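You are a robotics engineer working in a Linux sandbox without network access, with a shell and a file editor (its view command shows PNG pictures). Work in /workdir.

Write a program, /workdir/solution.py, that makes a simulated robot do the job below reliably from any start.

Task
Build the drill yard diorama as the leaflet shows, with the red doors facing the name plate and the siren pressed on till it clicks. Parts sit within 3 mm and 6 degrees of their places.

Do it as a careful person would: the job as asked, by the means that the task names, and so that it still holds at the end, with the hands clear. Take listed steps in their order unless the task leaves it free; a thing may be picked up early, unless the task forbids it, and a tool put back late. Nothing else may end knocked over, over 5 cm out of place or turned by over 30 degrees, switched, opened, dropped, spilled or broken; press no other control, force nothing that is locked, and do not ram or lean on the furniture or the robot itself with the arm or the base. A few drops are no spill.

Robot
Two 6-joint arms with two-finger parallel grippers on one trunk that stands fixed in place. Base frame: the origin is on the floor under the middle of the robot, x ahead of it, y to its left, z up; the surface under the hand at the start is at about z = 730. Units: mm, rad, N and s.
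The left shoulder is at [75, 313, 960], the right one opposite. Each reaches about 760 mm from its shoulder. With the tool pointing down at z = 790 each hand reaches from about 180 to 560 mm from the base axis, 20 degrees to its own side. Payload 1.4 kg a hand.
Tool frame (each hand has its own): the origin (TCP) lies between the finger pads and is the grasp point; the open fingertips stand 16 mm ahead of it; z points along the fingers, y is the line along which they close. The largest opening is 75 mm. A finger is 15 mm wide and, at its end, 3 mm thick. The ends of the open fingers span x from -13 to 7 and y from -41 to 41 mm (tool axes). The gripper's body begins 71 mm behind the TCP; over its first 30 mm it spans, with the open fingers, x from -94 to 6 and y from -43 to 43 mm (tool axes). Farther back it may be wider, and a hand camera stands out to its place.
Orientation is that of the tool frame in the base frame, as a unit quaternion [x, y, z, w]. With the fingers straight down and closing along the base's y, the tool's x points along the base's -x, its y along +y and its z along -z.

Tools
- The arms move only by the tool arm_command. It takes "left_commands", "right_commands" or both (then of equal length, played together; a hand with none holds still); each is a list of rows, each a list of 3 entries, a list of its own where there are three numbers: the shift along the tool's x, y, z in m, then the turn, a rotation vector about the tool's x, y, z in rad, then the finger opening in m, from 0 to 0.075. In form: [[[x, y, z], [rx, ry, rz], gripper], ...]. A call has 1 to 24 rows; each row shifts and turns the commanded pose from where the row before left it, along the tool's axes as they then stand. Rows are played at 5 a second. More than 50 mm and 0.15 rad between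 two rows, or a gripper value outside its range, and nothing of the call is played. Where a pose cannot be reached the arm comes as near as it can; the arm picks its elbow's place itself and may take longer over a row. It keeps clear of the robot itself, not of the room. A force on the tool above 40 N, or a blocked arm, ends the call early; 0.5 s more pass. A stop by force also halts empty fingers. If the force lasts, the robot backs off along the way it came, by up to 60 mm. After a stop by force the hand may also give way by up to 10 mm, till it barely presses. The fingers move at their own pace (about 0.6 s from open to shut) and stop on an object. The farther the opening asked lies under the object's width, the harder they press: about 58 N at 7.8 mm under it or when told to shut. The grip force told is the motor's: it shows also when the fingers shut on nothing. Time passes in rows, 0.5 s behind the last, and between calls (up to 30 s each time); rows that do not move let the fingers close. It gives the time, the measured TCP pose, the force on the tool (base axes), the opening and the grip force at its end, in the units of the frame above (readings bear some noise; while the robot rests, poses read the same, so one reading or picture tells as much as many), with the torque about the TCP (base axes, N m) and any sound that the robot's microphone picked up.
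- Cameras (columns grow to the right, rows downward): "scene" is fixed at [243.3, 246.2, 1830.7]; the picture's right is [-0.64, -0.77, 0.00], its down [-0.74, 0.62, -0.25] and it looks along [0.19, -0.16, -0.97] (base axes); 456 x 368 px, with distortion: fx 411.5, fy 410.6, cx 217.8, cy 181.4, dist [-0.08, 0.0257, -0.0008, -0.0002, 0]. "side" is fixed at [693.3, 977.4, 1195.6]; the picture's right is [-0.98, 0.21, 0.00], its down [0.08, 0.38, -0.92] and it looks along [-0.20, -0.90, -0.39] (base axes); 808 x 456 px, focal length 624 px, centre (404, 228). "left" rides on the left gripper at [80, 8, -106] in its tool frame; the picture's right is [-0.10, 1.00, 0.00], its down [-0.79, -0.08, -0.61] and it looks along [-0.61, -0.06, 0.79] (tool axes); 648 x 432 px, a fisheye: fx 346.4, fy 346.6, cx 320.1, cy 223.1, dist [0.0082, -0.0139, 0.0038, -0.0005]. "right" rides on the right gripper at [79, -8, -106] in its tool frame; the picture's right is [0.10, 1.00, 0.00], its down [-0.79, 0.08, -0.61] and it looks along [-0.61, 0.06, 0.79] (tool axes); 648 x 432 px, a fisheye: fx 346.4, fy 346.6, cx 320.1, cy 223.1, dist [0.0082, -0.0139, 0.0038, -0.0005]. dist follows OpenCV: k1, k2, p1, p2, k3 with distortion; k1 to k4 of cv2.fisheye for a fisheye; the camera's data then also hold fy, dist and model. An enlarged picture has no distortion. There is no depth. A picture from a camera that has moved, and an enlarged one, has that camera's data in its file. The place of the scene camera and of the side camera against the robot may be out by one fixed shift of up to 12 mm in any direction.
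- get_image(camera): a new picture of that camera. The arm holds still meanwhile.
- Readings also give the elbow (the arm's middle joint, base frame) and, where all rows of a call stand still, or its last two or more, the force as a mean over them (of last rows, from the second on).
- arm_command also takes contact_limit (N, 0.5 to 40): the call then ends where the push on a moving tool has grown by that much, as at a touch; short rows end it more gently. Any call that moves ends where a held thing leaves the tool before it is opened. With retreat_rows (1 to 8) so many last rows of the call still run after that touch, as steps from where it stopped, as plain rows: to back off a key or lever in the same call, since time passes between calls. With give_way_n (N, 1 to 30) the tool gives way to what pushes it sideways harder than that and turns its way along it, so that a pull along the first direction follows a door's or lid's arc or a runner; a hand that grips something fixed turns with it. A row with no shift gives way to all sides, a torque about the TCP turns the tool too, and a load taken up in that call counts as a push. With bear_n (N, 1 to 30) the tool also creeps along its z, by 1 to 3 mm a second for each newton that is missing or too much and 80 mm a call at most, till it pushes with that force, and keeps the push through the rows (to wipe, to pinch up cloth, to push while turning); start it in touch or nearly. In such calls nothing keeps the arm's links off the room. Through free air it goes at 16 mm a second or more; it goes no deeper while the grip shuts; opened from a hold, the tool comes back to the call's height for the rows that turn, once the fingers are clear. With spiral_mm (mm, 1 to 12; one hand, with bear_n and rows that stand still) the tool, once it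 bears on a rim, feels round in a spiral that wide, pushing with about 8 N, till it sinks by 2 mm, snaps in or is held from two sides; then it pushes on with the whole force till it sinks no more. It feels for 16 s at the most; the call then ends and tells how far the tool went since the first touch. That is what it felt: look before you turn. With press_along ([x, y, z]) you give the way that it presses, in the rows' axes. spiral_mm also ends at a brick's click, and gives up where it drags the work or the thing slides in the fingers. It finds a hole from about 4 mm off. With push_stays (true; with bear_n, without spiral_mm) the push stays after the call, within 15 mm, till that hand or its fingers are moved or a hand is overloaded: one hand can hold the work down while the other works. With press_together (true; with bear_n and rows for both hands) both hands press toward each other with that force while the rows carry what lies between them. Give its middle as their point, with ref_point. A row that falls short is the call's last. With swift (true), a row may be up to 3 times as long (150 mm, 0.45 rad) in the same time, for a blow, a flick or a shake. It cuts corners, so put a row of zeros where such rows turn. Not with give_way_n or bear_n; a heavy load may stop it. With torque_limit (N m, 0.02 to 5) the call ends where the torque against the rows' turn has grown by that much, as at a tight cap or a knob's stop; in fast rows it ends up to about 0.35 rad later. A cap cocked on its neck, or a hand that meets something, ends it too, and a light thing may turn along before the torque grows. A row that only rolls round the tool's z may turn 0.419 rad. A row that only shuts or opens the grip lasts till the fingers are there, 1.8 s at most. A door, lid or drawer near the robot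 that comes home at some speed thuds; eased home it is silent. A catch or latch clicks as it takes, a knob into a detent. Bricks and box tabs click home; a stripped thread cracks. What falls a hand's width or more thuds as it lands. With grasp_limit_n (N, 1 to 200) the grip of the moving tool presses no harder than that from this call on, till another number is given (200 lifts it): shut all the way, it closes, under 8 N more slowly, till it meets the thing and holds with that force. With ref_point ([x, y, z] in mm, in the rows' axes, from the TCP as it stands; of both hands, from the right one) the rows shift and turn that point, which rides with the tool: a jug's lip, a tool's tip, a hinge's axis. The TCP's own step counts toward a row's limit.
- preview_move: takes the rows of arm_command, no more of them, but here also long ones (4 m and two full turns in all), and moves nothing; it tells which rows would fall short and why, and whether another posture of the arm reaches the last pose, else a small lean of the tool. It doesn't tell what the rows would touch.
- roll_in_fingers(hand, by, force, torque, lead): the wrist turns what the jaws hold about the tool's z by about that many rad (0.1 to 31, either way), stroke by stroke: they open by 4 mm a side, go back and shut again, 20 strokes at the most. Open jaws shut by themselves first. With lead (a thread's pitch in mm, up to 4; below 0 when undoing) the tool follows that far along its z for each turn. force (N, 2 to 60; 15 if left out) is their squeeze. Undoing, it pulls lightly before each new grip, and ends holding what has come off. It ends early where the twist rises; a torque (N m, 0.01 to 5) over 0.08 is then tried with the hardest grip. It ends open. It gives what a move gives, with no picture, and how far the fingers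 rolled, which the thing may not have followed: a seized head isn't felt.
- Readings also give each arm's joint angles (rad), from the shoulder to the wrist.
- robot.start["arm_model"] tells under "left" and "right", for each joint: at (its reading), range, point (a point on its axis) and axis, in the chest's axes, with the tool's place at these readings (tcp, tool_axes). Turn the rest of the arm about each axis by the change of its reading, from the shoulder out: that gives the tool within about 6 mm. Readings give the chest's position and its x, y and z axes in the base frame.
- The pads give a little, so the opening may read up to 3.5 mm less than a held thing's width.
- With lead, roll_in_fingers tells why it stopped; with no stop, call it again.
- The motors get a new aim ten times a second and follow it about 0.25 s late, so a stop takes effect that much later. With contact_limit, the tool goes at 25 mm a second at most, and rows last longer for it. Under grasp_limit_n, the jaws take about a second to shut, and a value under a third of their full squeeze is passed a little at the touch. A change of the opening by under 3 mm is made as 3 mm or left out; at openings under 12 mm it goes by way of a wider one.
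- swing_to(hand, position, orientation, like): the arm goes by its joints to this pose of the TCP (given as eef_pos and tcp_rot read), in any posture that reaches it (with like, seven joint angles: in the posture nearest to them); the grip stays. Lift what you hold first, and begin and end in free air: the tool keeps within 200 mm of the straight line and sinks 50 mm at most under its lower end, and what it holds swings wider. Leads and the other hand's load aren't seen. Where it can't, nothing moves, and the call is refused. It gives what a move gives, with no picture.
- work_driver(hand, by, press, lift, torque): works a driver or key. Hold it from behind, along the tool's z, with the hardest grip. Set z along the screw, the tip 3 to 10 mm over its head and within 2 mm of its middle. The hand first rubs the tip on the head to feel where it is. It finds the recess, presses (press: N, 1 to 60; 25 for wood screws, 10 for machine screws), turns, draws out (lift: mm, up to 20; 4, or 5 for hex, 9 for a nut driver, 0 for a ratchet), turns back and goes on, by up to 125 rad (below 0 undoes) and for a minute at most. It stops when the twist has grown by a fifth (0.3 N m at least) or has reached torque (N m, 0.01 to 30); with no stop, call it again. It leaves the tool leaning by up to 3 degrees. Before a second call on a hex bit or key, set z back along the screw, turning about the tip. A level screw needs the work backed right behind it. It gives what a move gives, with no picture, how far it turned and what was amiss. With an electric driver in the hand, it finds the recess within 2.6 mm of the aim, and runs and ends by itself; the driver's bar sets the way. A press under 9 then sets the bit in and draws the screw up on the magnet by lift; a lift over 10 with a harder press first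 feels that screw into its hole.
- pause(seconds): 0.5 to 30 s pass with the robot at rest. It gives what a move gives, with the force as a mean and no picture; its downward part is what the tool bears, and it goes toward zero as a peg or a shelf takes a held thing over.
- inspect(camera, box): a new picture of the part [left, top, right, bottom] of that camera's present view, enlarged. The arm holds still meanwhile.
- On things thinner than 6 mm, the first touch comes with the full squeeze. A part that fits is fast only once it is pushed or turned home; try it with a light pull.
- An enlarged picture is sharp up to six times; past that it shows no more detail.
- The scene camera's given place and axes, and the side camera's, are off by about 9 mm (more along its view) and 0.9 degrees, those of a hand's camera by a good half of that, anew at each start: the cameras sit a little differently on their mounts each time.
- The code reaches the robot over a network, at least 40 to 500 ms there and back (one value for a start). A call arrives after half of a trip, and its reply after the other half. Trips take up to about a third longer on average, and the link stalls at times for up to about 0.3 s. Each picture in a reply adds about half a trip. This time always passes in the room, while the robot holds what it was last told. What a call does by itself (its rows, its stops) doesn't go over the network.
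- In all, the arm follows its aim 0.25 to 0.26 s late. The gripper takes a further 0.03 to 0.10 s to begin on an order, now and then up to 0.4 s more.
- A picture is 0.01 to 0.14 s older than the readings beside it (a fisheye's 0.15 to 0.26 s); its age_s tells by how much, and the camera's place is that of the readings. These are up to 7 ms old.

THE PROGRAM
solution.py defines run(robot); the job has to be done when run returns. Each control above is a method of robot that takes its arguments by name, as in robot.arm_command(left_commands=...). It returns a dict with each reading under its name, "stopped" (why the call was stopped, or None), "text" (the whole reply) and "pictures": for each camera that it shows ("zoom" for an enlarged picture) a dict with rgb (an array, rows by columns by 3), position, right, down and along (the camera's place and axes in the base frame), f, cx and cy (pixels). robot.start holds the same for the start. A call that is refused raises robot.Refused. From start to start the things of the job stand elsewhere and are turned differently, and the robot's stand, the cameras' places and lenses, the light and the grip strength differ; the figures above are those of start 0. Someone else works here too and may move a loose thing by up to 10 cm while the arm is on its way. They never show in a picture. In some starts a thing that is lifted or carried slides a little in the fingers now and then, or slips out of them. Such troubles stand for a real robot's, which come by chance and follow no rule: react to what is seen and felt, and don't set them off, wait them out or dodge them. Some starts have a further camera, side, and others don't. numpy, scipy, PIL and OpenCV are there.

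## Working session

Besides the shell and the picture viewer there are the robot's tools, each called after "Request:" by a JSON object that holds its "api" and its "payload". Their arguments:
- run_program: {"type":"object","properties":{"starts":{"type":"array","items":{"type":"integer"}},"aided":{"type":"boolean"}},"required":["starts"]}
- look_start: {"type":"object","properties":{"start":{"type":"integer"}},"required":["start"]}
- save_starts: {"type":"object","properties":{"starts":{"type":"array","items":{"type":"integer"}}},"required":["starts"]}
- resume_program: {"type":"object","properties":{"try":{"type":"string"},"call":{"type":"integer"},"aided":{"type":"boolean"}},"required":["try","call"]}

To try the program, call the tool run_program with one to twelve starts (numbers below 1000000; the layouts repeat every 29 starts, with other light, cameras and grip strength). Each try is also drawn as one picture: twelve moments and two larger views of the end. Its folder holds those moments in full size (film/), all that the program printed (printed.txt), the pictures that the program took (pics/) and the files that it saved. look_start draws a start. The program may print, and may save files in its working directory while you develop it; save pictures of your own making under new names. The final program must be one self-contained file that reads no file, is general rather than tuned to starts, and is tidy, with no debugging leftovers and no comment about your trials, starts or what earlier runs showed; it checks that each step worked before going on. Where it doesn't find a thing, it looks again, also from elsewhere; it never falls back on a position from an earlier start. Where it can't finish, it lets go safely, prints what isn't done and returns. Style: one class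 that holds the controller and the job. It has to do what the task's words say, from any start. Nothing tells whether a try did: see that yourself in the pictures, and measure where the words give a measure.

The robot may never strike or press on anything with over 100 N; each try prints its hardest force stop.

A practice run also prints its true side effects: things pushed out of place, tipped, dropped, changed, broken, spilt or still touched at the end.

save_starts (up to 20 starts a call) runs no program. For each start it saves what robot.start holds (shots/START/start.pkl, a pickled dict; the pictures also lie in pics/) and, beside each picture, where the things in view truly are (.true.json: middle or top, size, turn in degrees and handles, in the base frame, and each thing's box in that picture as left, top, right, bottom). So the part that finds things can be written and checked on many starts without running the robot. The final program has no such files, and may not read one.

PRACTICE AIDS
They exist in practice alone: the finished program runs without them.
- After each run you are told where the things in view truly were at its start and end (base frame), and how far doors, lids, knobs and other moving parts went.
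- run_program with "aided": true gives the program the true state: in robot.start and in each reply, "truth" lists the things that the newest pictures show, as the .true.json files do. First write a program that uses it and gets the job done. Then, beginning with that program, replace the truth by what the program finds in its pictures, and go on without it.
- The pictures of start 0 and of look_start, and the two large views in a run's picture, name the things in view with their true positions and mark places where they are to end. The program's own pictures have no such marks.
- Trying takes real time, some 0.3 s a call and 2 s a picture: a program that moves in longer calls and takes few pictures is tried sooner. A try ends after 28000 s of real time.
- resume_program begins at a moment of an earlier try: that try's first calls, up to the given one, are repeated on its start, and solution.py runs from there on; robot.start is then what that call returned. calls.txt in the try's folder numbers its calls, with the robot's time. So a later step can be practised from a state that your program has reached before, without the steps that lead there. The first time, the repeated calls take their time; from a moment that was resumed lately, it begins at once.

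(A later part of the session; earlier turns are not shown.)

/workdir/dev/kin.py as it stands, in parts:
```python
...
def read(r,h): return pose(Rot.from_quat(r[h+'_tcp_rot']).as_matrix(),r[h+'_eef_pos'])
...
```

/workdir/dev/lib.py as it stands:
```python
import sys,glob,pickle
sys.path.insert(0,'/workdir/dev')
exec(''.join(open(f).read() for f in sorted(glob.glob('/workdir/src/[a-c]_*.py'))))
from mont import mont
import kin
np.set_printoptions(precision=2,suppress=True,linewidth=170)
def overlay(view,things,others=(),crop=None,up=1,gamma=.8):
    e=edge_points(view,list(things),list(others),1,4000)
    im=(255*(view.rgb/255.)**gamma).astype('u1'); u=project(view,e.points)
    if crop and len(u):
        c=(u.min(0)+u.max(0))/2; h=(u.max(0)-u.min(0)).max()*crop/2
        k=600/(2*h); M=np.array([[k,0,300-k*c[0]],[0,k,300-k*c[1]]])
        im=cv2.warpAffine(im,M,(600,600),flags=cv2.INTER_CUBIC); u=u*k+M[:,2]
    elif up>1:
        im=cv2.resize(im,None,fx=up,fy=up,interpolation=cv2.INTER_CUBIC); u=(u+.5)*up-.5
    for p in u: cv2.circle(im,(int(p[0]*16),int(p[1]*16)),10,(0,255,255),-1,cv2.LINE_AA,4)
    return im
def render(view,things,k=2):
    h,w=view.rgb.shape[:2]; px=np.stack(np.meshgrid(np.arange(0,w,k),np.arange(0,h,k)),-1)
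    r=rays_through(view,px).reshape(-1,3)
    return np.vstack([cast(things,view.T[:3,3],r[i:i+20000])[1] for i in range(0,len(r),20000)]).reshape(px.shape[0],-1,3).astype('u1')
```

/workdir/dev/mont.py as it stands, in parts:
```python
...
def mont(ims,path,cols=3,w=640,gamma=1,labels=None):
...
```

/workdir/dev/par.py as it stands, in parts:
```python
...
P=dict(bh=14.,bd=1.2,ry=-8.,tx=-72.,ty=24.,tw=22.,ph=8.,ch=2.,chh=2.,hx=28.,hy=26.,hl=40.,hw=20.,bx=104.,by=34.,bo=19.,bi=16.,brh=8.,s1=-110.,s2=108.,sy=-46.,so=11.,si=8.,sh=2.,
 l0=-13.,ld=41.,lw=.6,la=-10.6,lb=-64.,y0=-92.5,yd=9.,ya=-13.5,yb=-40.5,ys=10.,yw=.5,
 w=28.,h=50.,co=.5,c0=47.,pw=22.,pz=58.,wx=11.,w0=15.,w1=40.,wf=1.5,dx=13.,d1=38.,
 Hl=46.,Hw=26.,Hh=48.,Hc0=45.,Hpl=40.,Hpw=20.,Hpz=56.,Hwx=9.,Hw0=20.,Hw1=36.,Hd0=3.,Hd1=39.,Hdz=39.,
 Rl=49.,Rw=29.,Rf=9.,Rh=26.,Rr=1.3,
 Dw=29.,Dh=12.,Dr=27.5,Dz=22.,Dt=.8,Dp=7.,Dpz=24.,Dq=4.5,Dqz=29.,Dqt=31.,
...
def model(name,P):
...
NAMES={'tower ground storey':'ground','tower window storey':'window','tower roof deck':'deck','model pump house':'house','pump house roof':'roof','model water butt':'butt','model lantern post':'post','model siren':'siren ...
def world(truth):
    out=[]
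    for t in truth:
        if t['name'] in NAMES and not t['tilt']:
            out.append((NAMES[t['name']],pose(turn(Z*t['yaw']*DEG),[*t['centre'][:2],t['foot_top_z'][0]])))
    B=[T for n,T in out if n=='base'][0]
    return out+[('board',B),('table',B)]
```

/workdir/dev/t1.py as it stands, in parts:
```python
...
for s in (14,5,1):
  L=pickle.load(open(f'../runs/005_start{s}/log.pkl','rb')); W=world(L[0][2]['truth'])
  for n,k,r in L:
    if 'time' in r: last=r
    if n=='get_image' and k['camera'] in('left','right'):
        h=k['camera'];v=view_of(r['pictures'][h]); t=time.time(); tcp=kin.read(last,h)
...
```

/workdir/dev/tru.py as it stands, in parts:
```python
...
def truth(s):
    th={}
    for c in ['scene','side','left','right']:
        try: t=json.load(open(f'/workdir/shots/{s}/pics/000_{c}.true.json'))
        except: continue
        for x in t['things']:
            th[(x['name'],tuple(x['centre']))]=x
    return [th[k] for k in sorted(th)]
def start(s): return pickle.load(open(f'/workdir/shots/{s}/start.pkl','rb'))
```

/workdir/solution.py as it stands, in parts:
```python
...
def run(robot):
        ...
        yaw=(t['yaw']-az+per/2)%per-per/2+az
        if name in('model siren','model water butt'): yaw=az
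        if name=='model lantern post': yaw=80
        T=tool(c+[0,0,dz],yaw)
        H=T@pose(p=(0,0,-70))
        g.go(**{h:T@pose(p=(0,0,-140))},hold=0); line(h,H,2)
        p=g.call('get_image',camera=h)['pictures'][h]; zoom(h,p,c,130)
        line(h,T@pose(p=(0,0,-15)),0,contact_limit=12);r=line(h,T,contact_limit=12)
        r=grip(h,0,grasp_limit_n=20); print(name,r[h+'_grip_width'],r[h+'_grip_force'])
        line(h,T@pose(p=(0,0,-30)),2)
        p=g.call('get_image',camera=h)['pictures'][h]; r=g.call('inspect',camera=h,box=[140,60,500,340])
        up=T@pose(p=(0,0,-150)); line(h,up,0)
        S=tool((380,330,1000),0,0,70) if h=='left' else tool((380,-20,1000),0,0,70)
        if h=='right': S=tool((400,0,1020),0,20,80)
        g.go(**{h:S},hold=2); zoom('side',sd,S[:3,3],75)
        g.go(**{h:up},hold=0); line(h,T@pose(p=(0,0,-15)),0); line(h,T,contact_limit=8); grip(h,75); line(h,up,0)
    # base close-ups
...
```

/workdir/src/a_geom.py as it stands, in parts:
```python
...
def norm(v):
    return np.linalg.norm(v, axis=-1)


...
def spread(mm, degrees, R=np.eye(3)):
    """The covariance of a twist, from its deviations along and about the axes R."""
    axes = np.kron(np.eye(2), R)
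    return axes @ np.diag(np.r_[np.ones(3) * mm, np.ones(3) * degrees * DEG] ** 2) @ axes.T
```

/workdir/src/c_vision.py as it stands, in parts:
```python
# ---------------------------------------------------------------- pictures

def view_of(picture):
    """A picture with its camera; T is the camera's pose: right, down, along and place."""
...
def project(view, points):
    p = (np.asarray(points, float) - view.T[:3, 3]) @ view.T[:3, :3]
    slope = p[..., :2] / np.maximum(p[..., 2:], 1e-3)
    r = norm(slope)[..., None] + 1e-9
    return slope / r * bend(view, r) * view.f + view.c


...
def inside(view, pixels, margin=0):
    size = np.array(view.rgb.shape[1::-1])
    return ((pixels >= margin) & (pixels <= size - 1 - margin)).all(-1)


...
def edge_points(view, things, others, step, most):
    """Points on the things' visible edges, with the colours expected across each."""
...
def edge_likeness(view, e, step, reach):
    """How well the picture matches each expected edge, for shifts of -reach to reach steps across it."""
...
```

View /tmp/a.png

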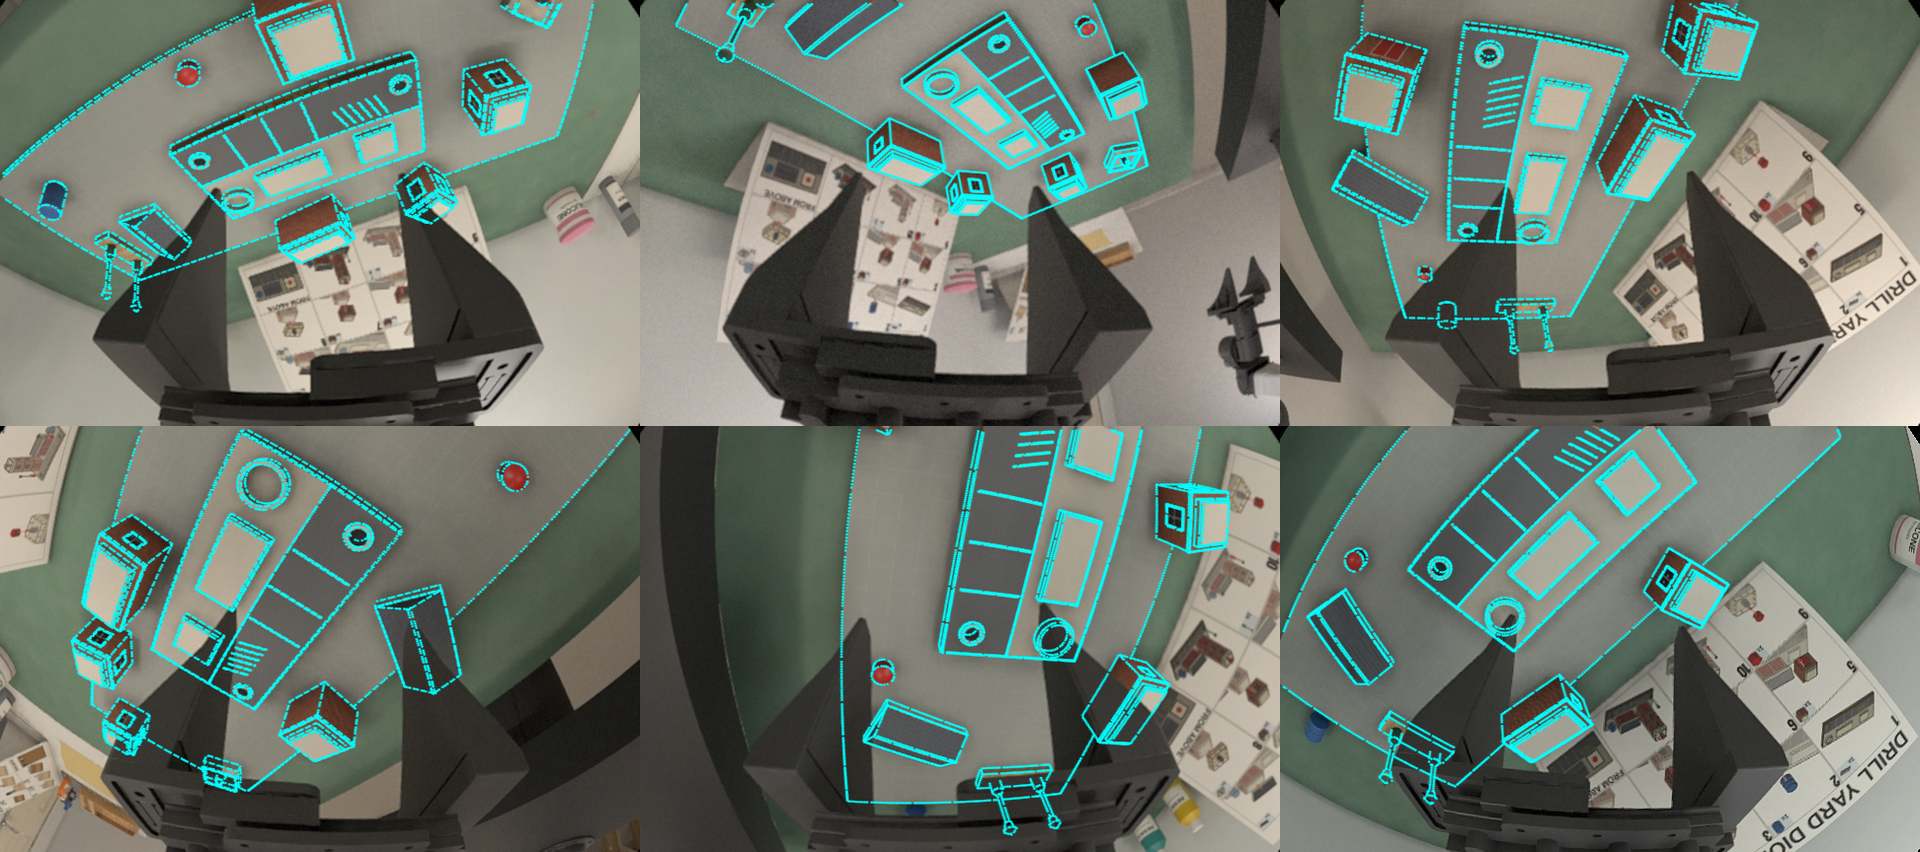

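```bash
cd /workdir/dev; cat > geo.py <<'E'
from par import *
import par, json, os, tru
if os.path.exists('P.json'): P.update(json.load(open('P.json')))
ALL=list(NAMES.values())+['board','table']
def pics():
    out=[]
    for d in sorted(glob.glob('../runs/00[56]_*')):
        L=pickle.load(open(d+'/log.pkl','rb')); W=world(L[0][2]['truth']); held=None
        for i,(n,k,r) in enumerate(L):
            if 'time' in r: last=r
            if n in('get_image','inspect'):
                c=k['camera']; p=list(r['pictures'].values())[0]
                if c=='side' and n=='inspect': continue
                if c in kin.SG and last[c+'_grip_width']<70: continue
                if d.endswith('6_start2') and i>45: continue
                out.append((d[-9:]+f':{i}',c,view_of(p),W,kin.read(last,c)[:3,3] if c in kin.SG else W[-1][1][:3,3]))
    for s in range(0,29):
        d=tru.start(s); W=world(tru.truth(s)); out.append((f's{s}','side',view_of(d['pictures']['side']),W,W[-1][1][:3,3]))
    return out
def measure(v,form,T,ot):
    e=edge_points(v,[(form,T)],ot,1,500)
    if len(e.points)<30: return None
    lk,w=edge_likeness(v,e,1,5); sh=np.arange(-5,6)
    k=(lk*np.exp(-.5*(sh/3)**2))[:,1:-1].argmax(1)+1; i=np.arange(len(k)); a,b,c=lk[i,k-1],lk[i,k],lk[i,k+1]
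    d=sh[k]+np.clip(.5*(a-c)/(a-2*b+c-1e-9),-.5,.5); ok=b>.25
    loc=at(inv(T),e.points); A,B=form.edges[:,0],form.edges[:,1]
    t=np.clip(np.einsum('nej,ej->ne',loc[:,None]-A,B-A)/((B-A)**2).sum(1),0,1); dist=norm(loc[:,None]-A-t[...,None]*(B-A)); ed=dist.argmin(1)
    return Bag(e=e,d=d,w=w*b*ok,ed=ed,t=t[i,ed],T=T)
def ends(nom,new): return np.vstack([np.stack([q.points[p.ends[0]],q.points[p.ends[1]]],1) for p,q in zip(nom.pieces,new.pieces)])
if __name__=='__main__':
    D=pics(); FIX=set('w h pz Hl Hw Hpz Dw Br Bt St Dqt Rl Rw'.split())-{'h'}
    M={n:model(n,P) for n in ALL}; poses={}
    for j,(tag,c,v,W,piv) in enumerate(D):
        th=[(M[n],T) for n,T in W if n!='table']; th.sort(key=lambda x:x[0] is not M['base']); ot=[(M['table'],W[-1][1])]
        f=fit(v,th,ot,piv,spread(8,2.5) if c in kin.SG else spread(14,.8)); v.T=inv(f.motion)@v.T
        for i,(n,T) in enumerate(W[:-1]): poses[j,i]=T
    for it in range(3):
        M={n:model(n,P) for n in ALL}
        for name in ALL[:-1]:
            keys=[];dE=[];E0=ends(M[name],M[name])
            for k in P:
                if k in FIX: continue
                d=(ends(M[name],model(name,{**P,k:P[k]+.01}))-E0)/.01 if it==0 or k in used[name] else np.zeros(1)
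                if np.abs(d).max()>0: keys.append(k);dE.append(d)
            used=globals().setdefault('used',{}); used[name]=keys
            dE=np.array(dE); H=np.zeros((len(keys),)*2); g=np.zeros(len(keys)); cnt=0; ms=[]
            for j,(tag,c,v,W,piv) in enumerate(D):
                for i,(n,_) in enumerate(W[:-1]):
                    if n!=name: continue
                    T=poses[j,i]; ot=[(M[m],poses.get((j,l),U)) for l,(m,U) in enumerate(W) if l!=i]
                    sc=v.f[0]/norm(T[:3,3]-v.T[:3,3])
                    if sc<(.75 if name!='board' else .3) or not inside(v,project(v,T[:3,3]),-100 if name in('base','board') else 10): continue
                    if name=='base' and c=='side' and j%3: continue
                    f=fit(v,[(M[n],T)],ot,T[:3,3],spread(2.5 if it==0 else .7,1 if name not in('base','board') else .4))
                    if f.match<.2: continue
                    poses[j,i]=T=f.motion@T; m=measure(v,M[n],T,ot)
                    if m is None: continue
                    e=m.e; Jp=np.c_[e.normal,np.cross(e.points-T[:3,3],e.normal)]/e.pitch[:,None]
                    dp=dE[:,m.ed,0]*(1-m.t)[:,None]+dE[:,m.ed,1]*m.t[:,None]
                    Jk=np.einsum('knj,nj->nk',dp,e.normal@T[:3,:3])/e.pitch[:,None]
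                    w=m.w/(1+(m.d/2)**2); Hpp=Jp.T@(Jp*w[:,None])+np.linalg.inv(spread(2,1))*2; Hpk=Jp.T@(Jk*w[:,None]); K=np.linalg.solve(Hpp,Hpk)
                    H+=Jk.T@(Jk*w[:,None])-Hpk.T@K; g+=Jk.T@(w*m.d)-K.T@(Jp.T@(w*m.d)); cnt+=1; ms.append(f.match)
            x=np.linalg.solve(H+np.eye(len(keys))*3,g); sd=np.sqrt(np.diag(np.linalg.inv(H+np.eye(len(keys))*3)))*1.5
            for k,d,s in zip(keys,x,sd): P[k]+=float(d)
            if it==2: print(name,cnt,'%.2f'%np.mean(ms),' '.join(f'{k}={P[k]:.1f}'+(f'({s:.1f})' if s>.25 else '') for k,s in zip(keys,sd)))
    json.dump(P,open('P.json','w'))
    pickle.dump(([(t,c,v.T) for t,c,v,W,p in D],poses),open('geo.pkl','wb'))
E
time python3 geo.py
```

```text
ground 49 0.40 ch=2.4(0.6) chh=1.3 h=49.9 co=-0.2 c0=46.0(0.7) pw=21.7
window 55 0.39 bh=11.8(0.9) bd=1.3(0.9) ry=-7.3(0.9) tx=-72.2(0.9) ty=24.2(0.9) tw=21.8(0.9) ph=9.5(0.9) ch=2.5(0.7) chh=1.5 hx=28.1(0.9) hy=26.1(0.9) hl=39.9(0.9) hw=19.8(0.9) bx=104.4(0.9) by=34.3(0.9) bo=18.8(0.9) bi=15.1(0.9) brh=8.4(0.9) s1=-108.3(0.9) s2=108.1(0.9) sy=-46.0(0.9) so=10.0(0.9) si=6.9(0.9) sh=3.7(0.9) l0=-13.0(0.9) ld=41.2(0.9) lw=0.9(0.9) la=-10.8(0.9) lb=-63.5(0.9) y0=-92.8(0.9) yd=9.1(0.9) ya=-13.6(0.9) yb=-40.3(0.9) ys=10.0(0.9) yw=0.8(0.9) h=49.6(0.5) co=-0.3 c0=45.5(0.6) pw=21.6 wx=10.4 w0=13.7 w1=38.7 wf=1.3 dx=13.2(0.9) d1=38.2(0.9) Hh=48.1(0.9) Hc0=44.4(0.9) Hpl=39.6(0.9) Hpw=20.0(0.9) Hwx=9.5(0.9) Hw0=16.1(0.9) Hw1=35.1(0.9) Hd0=3.2(0.9) Hd1=39.2(0.9) Hdz=39.2(0.9) Rf=9.5(0.9) Rh=25.8(0.9) Rr=1.5(0.9) Dh=12.1(0.9) Dr=27.3(0.9) Dz=21.7(0.9) Dt=0.9(0.9) Dp=6.9(0.9) Dpz=24.8(0.9) Dq=4.7(0.9) Dqz=29.9(0.9) Sr=9.6(0.9) Sh=13.3(0.9) Sc=10.7(0.9) Bh=36.2(0.9) B0=9.2(0.9) B1=28.2(0.9) Lr=7.1(0.9) Lh=28.6(0.9) Lh2=34.1(0.9) Ls=2.2(0.9) Lg0=76.6(0.9) Lgr0=3.8(0.9) Lg1=87.4(0.9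) Lgr1=6.7(0.9) Lc=7.6(0.9) Lt=93.6(0.9) Kx=320.4(0.9) Ky=60.2(0.9) Kl=50.1(0.9) Kw=15.2(0.9) Kh=10.1(0.9) Kr=8.2(0.9)
deck 32 0.47 bh=11.8(0.9) bd=1.3(0.9) ry=-7.3(0.9) tx=-72.2(0.9) ty=24.2(0.9) tw=21.8(0.9) ph=9.5(0.9) ch=2.5(0.9) chh=1.5(0.9) hx=28.1(0.9) hy=26.1(0.9) hl=39.9(0.9) hw=19.7(0.9) bx=104.4(0.9) by=34.3(0.9) bo=18.8(0.9) bi=15.1(0.9) brh=8.4(0.9) s1=-108.3(0.9) s2=108.1(0.9) sy=-46.0(0.9) so=10.0(0.9) si=6.9(0.9) sh=3.7(0.9) l0=-13.0(0.9) ld=41.2(0.9) lw=0.9(0.9) la=-10.8(0.9) lb=-63.5(0.9) y0=-92.8(0.9) yd=9.1(0.9) ya=-13.6(0.9) yb=-40.3(0.9) ys=10.0(0.9) yw=0.8(0.9) h=49.6(0.9) co=-0.3(0.9) c0=45.5(0.9) pw=21.6(0.9) wx=10.4(0.9) w0=13.7(0.9) w1=38.7(0.9) wf=1.3(0.9) dx=13.2(0.9) d1=38.2(0.9) Hh=48.1(0.9) Hc0=44.4(0.9) Hpl=39.6(0.9) Hpw=20.0(0.9) Hwx=9.5(0.9) Hw0=16.1(0.9) Hw1=35.1(0.9) Hd0=3.2(0.9) Hd1=39.2(0.9) Hdz=39.2(0.9) Rf=9.5(0.9) Rh=25.8(0.9) Rr=1.5(0.9) Dh=12.1(0.3) Dr=27.3(0.3) Dz=21.7(0.3) Dt=0.9(0.3) Dp=6.9(0.3) Dpz=24.7(0.4) Dq=4.6(0.3) Dqz=30.0(0.4) Sr=9.6(0.9) Sh=13.3(0.9) Sc=10.7(0.9) Bh=36.2(0.9) B0=9.2(0.9) B1=28.2(0.9) Lr=7.1(0.9) Lh=28.6(0.9) Lh2=34.1(0.9) Ls=2.2(0.9) Lg0=76.6(0.9) Lgr0=3.8(0.9) Lg1=87.4(0.9) Lgr1=6.7(0.9) Lc=7.6(0.9) Lt=93.6(0.9) Kx=320.4(0.9) Ky=60.2(0.9) Kl=50.1(0.9) Kw=15.2(0.9) Kh=10.1(0.9) Kr=8.2(0.9)
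house 38 0.34 bh=11.8(0.9) bd=1.3(0.9) ry=-7.3(0.9) tx=-72.1(0.9) ty=24.2(0.9) tw=21.8(0.9) ph=9.5(0.9) ch=2.3(0.8) chh=1.3(0.3) hx=28.1(0.9) hy=26.1(0.9) hl=39.9(0.9) hw=19.8(0.9) bx=104.4(0.9) by=34.3(0.9) bo=18.8(0.9) bi=15.1(0.9) brh=8.4(0.9) s1=-108.3(0.9) s2=108.1(0.9) sy=-46.0(0.9) so=10.0(0.9) si=6.9(0.9) sh=3.7(0.9) l0=-12.9(0.9) ld=41.2(0.9) lw=0.9(0.9) la=-10.8(0.9) lb=-63.5(0.9) y0=-92.8(0.9) yd=9.1(0.9) ya=-13.6(0.9) yb=-40.3(0.9) ys=10.1(0.9) yw=0.8(0.9) h=49.6(0.9) co=-0.1(0.3) c0=45.5(0.9) pw=21.6(0.9) wx=10.4(0.9) w0=13.7(0.9) w1=38.7(0.9) wf=1.2(0.3) dx=13.2(0.9) d1=38.2(0.9) Hh=48.1 Hc0=44.3(0.8) Hpl=39.5 Hpw=19.9 Hwx=9.4 Hw0=16.1 Hw1=35.2 Hd0=3.2(0.9) Hd1=39.2(0.9) Hdz=39.2(0.9) Rf=9.5(0.9) Rh=25.8(0.9) Rr=1.5(0.9) Dh=12.1(0.9) Dr=27.3(0.9) Dz=21.7(0.9) Dt=0.9(0.9) Dp=6.9(0.9) Dpz=24.8(0.9) Dq=4.6(0.9) Dqz=30.0(0.9) Sr=9.6(0.9) Sh=13.3(0.9) Sc=10.7(0.9) Bh=36.2(0.9) B0=9.2(0.9) B1=28.2(0.9) Lr=7.1(0.9) Lh=28.6(0.9) Lh2=34.1(0.9) Ls=2.2(0.9) Lg0=76.6(0.9) Lgr0=3.8(0.9) Lg1=87.4(0.9) Lgr1=6.7(0.9) Lc=7.6(0.9) Lt=93.6(0.9) Kx=320.4(0.9) Ky=60.2(0.9) Kl=50.1(0.9) Kw=15.2(0.9) Kh=10.1(0.9) Kr=8.2(0.9)
roof 43 0.47 bh=11.8(0.9) bd=1.3(0.9) ry=-7.3(0.9) tx=-72.1(0.9) ty=24.2(0.9) tw=21.8(0.9) ph=9.5(0.9) ch=2.3(0.9) chh=1.3(0.9) hx=28.1(0.9) hy=26.1(0.9) hl=39.9(0.9) hw=19.8(0.9) bx=104.4(0.9) by=34.3(0.9) bo=18.8(0.9) bi=15.1(0.9) brh=8.4(0.9) s1=-108.3(0.9) s2=108.1(0.9) sy=-46.0(0.9) so=10.0(0.9) si=6.9(0.9) sh=3.7(0.9) l0=-12.9(0.9) ld=41.2(0.9) lw=0.9(0.9) la=-10.8(0.9) lb=-63.5(0.9) y0=-92.8(0.9) yd=9.1(0.9) ya=-13.6(0.9) yb=-40.3(0.9) ys=10.1(0.9) yw=0.8(0.9) h=49.6(0.9) co=-0.1(0.9) c0=45.5(0.9) pw=21.6(0.9) wx=10.4(0.9) w0=13.7(0.9) w1=38.7(0.9) wf=1.2(0.9) dx=13.2(0.9) d1=38.2(0.9) Hh=48.1(0.9) Hc0=44.3(0.9) Hpl=39.5(0.9) Hpw=19.9(0.9) Hwx=9.4(0.9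) Hw0=16.1(0.9) Hw1=35.2(0.9) Hd0=3.2(0.9) Hd1=39.2(0.9) Hdz=39.2(0.9) Rf=9.6(0.5) Rh=25.8(0.5) Rr=1.5(0.5) Dh=12.1(0.9) Dr=27.3(0.9) Dz=21.7(0.9) Dt=0.9(0.9) Dp=6.9(0.9) Dpz=24.8(0.9) Dq=4.6(0.9) Dqz=30.0(0.9) Sr=9.6(0.9) Sh=13.3(0.9) Sc=10.7(0.9) Bh=36.2(0.9) B0=9.2(0.9) B1=28.2(0.9) Lr=7.1(0.9) Lh=28.6(0.9) Lh2=34.1(0.9) Ls=2.2(0.9) Lg0=76.6(0.9) Lgr0=3.8(0.9) Lg1=87.4(0.9) Lgr1=6.7(0.9) Lc=7.6(0.9) Lt=93.6(0.9) Kx=320.4(0.9) Ky=60.2(0.9) Kl=50.1(0.9) Kw=15.2(0.9) Kh=10.1(0.9) Kr=8.2(0.9)
butt 8 0.64 bh=11.8(0.9) bd=1.3(0.9) ry=-7.3(0.9) tx=-72.2(0.9) ty=24.2(0.9) tw=21.8(0.9) ph=9.5(0.9) ch=2.3(0.9) chh=1.3(0.9) hx=28.1(0.9) hy=26.1(0.9) hl=39.9(0.9) hw=19.7(0.9) bx=104.4(0.9) by=34.3(0.9) bo=18.8(0.9) bi=15.1(0.9) brh=8.4(0.9) s1=-108.3(0.9) s2=108.1(0.9) sy=-46.0(0.9) so=10.0(0.9) si=6.9(0.9) sh=3.7(0.9) l0=-13.0(0.9) ld=41.2(0.9) lw=0.9(0.9) la=-10.8(0.9) lb=-63.5(0.9) y0=-92.8(0.9) yd=9.1(0.9) ya=-13.6(0.9) yb=-40.3(0.9) ys=10.0(0.9) yw=0.8(0.9) h=49.6(0.9) co=-0.1(0.9) c0=45.5(0.9) pw=21.6(0.9) wx=10.4(0.9) w0=13.7(0.9) w1=38.7(0.9) wf=1.2(0.9) dx=13.2(0.9) d1=38.2(0.9) Hh=48.1(0.9) Hc0=44.3(0.9) Hpl=39.5(0.9) Hpw=19.9(0.9) Hwx=9.4(0.9) Hw0=16.1(0.9) Hw1=35.2(0.9) Hd0=3.2(0.9) Hd1=39.2(0.9) Hdz=39.2(0.9) Rf=9.6(0.9) Rh=25.8(0.9) Rr=1.5(0.9) Dh=12.1(0.9) Dr=27.3(0.9) Dz=21.7(0.9) Dt=0.9(0.9) Dp=6.9(0.9) Dpz=24.7(0.9) Dq=4.6(0.9) Dqz=30.0(0.9) Sr=9.6(0.9) Sh=13.3(0.9) Sc=10.7(0.9) Bh=36.2(0.9) B0=9.2(0.9) B1=28.2(0.9) Lr=7.1(0.9) Lh=28.6(0.9) Lh2=34.1(0.9) Ls=2.2(0.9) Lg0=76.6(0.9) Lgr0=3.8(0.9) Lg1=87.4(0.9) Lgr1=6.7(0.9) Lc=7.6(0.9) Lt=93.6(0.9) Kx=320.4(0.9) Ky=60.2(0.9) Kl=50.1(0.9) Kw=15.2(0.9) Kh=10.1(0.9) Kr=8.2(0.9)
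post 25 0.56 bh=11.8(0.9) bd=1.3(0.9) ry=-7.3(0.9) tx=-72.2(0.9) ty=24.2(0.9) tw=21.8(0.9) ph=9.5(0.9) ch=2.3(0.9) chh=1.3(0.9) hx=28.1(0.9) hy=26.1(0.9) hl=39.9(0.9) hw=19.7(0.9) bx=104.4(0.9) by=34.3(0.9) bo=18.8(0.9) bi=15.1(0.9) brh=8.4(0.9) s1=-108.3(0.9) s2=108.1(0.9) sy=-46.0(0.9) so=10.0(0.9) si=6.9(0.9) sh=3.7(0.9) l0=-13.0(0.9) ld=41.2(0.9) lw=0.9(0.9) la=-10.8(0.9) lb=-63.5(0.9) y0=-92.8(0.9) yd=9.1(0.9) ya=-13.6(0.9) yb=-40.3(0.9) ys=10.0(0.9) yw=0.8(0.9) h=49.6(0.9) co=-0.1(0.9) c0=45.5(0.9) pw=21.6(0.9) wx=10.4(0.9) w0=13.7(0.9) w1=38.7(0.9) wf=1.2(0.9) dx=13.2(0.9) d1=38.2(0.9) Hh=48.1(0.9) Hc0=44.3(0.9) Hpl=39.5(0.9) Hpw=19.9(0.9) Hwx=9.4(0.9) Hw0=16.1(0.9) Hw1=35.2(0.9) Hd0=3.2(0.9) Hd1=39.2(0.9) Hdz=39.2(0.9) Rf=9.6(0.9) Rh=25.8(0.9) Rr=1.5(0.9) Dh=12.1(0.9) Dr=27.3(0.9) Dz=21.7(0.9) Dt=0.9(0.9) Dp=6.9(0.9) Dpz=24.7(0.9) Dq=4.6(0.9) Dqz=30.0(0.9) Sr=9.6(0.9) Sh=13.3(0.9) Sc=10.7(0.9) Bh=36.2(0.9) B0=9.2(0.9) B1=28.2(0.9) Lr=7.0(0.3) Lh=28.8(0.4) Lh2=34.1(0.6) Ls=2.1(0.3) Lg0=76.5(0.5) Lgr0=3.7(0.4) Lg1=87.4(0.4) Lgr1=6.8(0.6) Lc=7.6(0.3) Lt=93.6(0.5) Kx=320.4(0.9) Ky=60.2(0.9) Kl=50.1(0.9) Kw=15.2(0.9) Kh=10.1(0.9) Kr=8.2(0.9)
siren 36 0.74 bh=11.8(0.9) bd=1.3(0.9) ry=-7.3(0.9) tx=-72.2(0.9) ty=24.2(0.9) tw=21.8(0.9) ph=9.5(0.9) ch=2.3(0.9) chh=1.3(0.9) hx=28.1(0.9) hy=26.1(0.9) hl=39.9(0.9) hw=19.7(0.9) bx=104.4(0.9) by=34.3(0.9) bo=18.8(0.9) bi=15.1(0.9) brh=8.4(0.9) s1=-108.3(0.9) s2=108.1(0.9) sy=-46.0(0.9) so=10.0(0.9) si=6.9(0.9) sh=3.7(0.9) l0=-13.0(0.9) ld=41.2(0.9) lw=0.9(0.9) la=-10.8(0.9) lb=-63.5(0.9) y0=-92.8(0.9) yd=9.1(0.9) ya=-13.6(0.9) yb=-40.3(0.9) ys=10.0(0.9) yw=0.8(0.9) h=49.6(0.9) co=-0.1(0.9) c0=45.5(0.9) pw=21.6(0.9) wx=10.3(0.9) w0=13.7(0.9) w1=38.7(0.9) wf=1.2(0.9) dx=13.2(0.9) d1=38.2(0.9) Hh=48.1(0.9) Hc0=44.3(0.9) Hpl=39.5(0.9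) Hpw=19.9(0.9) Hwx=9.4(0.9) Hw0=16.1(0.9) Hw1=35.2(0.9) Hd0=3.2(0.9) Hd1=39.2(0.9) Hdz=39.2(0.9) Rf=9.6(0.9) Rh=25.8(0.9) Rr=1.5(0.9) Dh=12.1(0.9) Dr=27.3(0.9) Dz=21.7(0.9) Dt=0.9(0.9) Dp=6.9(0.9) Dpz=24.7(0.9) Dq=4.6(0.9) Dqz=30.0(0.9) Sr=9.5(0.5) Sh=13.4(0.6) Sc=10.6(0.5) Bh=36.2(0.9) B0=9.2(0.9) B1=28.2(0.9) Lr=7.0(0.9) Lh=28.8(0.9) Lh2=34.1(0.9) Ls=2.1(0.9) Lg0=76.5(0.9) Lgr0=3.7(0.9) Lg1=87.4(0.9) Lgr1=6.8(0.9) Lc=7.6(0.9) Lt=93.6(0.9) Kx=320.4(0.9) Ky=60.2(0.9) Kl=50.1(0.9) Kw=15.2(0.9) Kh=10.1(0.9) Kr=8.2(0.9)
base 74 0.39 bh=11.0 bd=1.4 ry=-7.2(0.8) tx=-72.2 ty=24.2 tw=21.8 ph=9.7(0.8) ch=2.4(0.8) chh=1.0(0.6) hx=28.1 hy=26.0 hl=39.9 hw=19.6 bx=104.3 by=34.3 bo=18.9 bi=15.0 brh=8.4 s1=-108.3 s2=108.0 sy=-46.0 so=10.2 si=6.9 sh=3.7 l0=-13.0 ld=41.1 lw=1.1 la=-10.8(0.4) lb=-63.4(0.3) y0=-92.8(0.5) yd=9.1 ya=-13.5(0.6) yb=-40.2(0.5) ys=10.0(0.5) yw=0.9(0.3) h=49.6(0.9) co=-0.1(0.9) c0=45.5(0.9) pw=21.6(0.9) wx=10.4(0.9) w0=13.7(0.9) w1=38.7(0.9) wf=1.2(0.9) dx=13.2(0.9) d1=38.2(0.9) Hh=48.1(0.9) Hc0=44.3(0.9) Hpl=39.5(0.9) Hpw=19.9(0.9) Hwx=9.4(0.9) Hw0=16.1(0.9) Hw1=35.2(0.9) Hd0=3.2(0.9) Hd1=39.2(0.9) Hdz=39.2(0.9) Rf=9.6(0.9) Rh=25.8(0.9) Rr=1.5(0.9) Dh=12.1(0.9) Dr=27.3(0.9) Dz=21.7(0.9) Dt=0.9(0.9) Dp=6.9(0.9) Dpz=24.8(0.9) Dq=4.6(0.9) Dqz=30.0(0.9) Sr=9.5(0.9) Sh=13.4(0.9) Sc=10.7(0.9) Bh=36.2(0.9) B0=9.2(0.9) B1=28.2(0.9) Lr=7.0(0.9) Lh=28.8(0.9) Lh2=34.1(0.9) Ls=2.1(0.9) Lg0=76.5(0.9) Lgr0=3.7(0.9) Lg1=87.4(0.9) Lgr1=6.9(0.9) Lc=7.6(0.9) Lt=93.6(0.9) Kx=320.4(0.9) Ky=60.2(0.9) Kl=50.1(0.9) Kw=15.2(0.9) Kh=10.1(0.9) Kr=8.2(0.9)
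board 111 0.51 bh=11.0(0.9) bd=1.4(0.9) ry=-7.2(0.9) tx=-72.2(0.9) ty=24.2(0.9) tw=21.8(0.9) ph=9.7(0.9) ch=2.4(0.9) chh=1.0(0.9) hx=28.1(0.9) hy=26.0(0.9) hl=39.9(0.9) hw=19.6(0.9) bx=104.3(0.9) by=34.3(0.9) bo=18.9(0.9) bi=15.0(0.9) brh=8.4(0.9) s1=-108.3(0.9) s2=108.0(0.9) sy=-46.0(0.9) so=10.2(0.9) si=6.9(0.9) sh=3.7(0.9) l0=-13.0(0.9) ld=41.1(0.9) lw=1.1(0.9) la=-10.8(0.9) lb=-63.4(0.9) y0=-92.8(0.9) yd=9.1(0.9) ya=-13.5(0.9) yb=-40.2(0.9) ys=10.0(0.9) yw=0.9(0.9) h=49.6(0.9) co=-0.1(0.9) c0=45.5(0.9) pw=21.6(0.9) wx=10.4(0.9) w0=13.7(0.9) w1=38.7(0.9) wf=1.2(0.9) dx=13.2(0.9) d1=38.2(0.9) Hh=48.1(0.9) Hc0=44.3(0.9) Hpl=39.5(0.9) Hpw=19.9(0.9) Hwx=9.4(0.9) Hw0=16.1(0.9) Hw1=35.2(0.9) Hd0=3.2(0.9) Hd1=39.2(0.9) Hdz=39.2(0.9) Rf=9.6(0.9) Rh=25.8(0.9) Rr=1.5(0.9) Dh=12.1(0.9) Dr=27.3(0.9) Dz=21.7(0.9) Dt=0.9(0.9) Dp=6.9(0.9) Dpz=24.8(0.9) Dq=4.6(0.9) Dqz=30.0(0.9) Sr=9.5(0.9) Sh=13.4(0.9) Sc=10.7(0.9) Bh=36.2(0.9) B0=9.2(0.9) B1=28.2(0.9) Lr=7.0(0.9) Lh=28.8(0.9) Lh2=34.1(0.9) Ls=2.1(0.9) Lg0=76.5(0.9) Lgr0=3.7(0.9) Lg1=87.4(0.9) Lgr1=6.9(0.9) Lc=7.6(0.9) Lt=93.6(0.9) Kx=320.4(0.4) Ky=60.2(0.4) Kl=50.1(0.4) Kw=15.2(0.4) Kh=10.1(0.4) Kr=8.2(0.9)
real	1m4.528s
user	1m59.061s
sys	0m2.145s
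```

```bash
cd /workdir/dev; sed -i "s/for name in ALL\[:-1\]:/for name in ALL[:-1]:\n            M[name]=model(name,P)/" geo.py; cat > t2.py <<'E'
from geo import *
D=pics(); C,poses=pickle.load(open('geo.pkl','rb')); M={n:model(n,P) for n in ALL}
ims=[]
def crop(v,T,pt,half,th):
    u=project(v,at(T,pt)); h=half*v.f[0]/norm(at(T,pt)-v.T[:3,3]); k=240/h; A=np.array([[k,0,240-k*u[0]],[0,k,240-k*u[1]]])
    im=cv2.warpAffine(v.rgb,A,(480,480),flags=cv2.INTER_CUBIC); e=edge_points(v,th,[],2,6000)
    for p in project(v,e.points)*k+A[:,2]: cv2.circle(im,(int(p[0]*16),int(p[1]*16)),14,(0,255,255),-1,cv2.LINE_AA,4)
    return im
for j,(tag,c,v,W,piv) in enumerate(D):
    if tag.startswith('6_start14') or '_start14:' in tag and j>60:
      i=[i for i,(n,T) in enumerate(W) if n=='base'][0]; v.T=C[j][2]; T=poses[j,i]
      if v.model is None and int(tag.split(':')[1])>70:
        for pt,half in (((104,34,16),28),((-108,-46,14),16),((-72,24,18),36),((108,-46,14),16),((-10,26,18),30)):
            if inside(v,project(v,at(T,pt)),40): ims.append(crop(v,T,pt,half,[(M['base'],T)]))
mont(ims[:8],'/tmp/a.png',cols=4,w=480)
E
python3 t2.py
```

```text
(no output)
```

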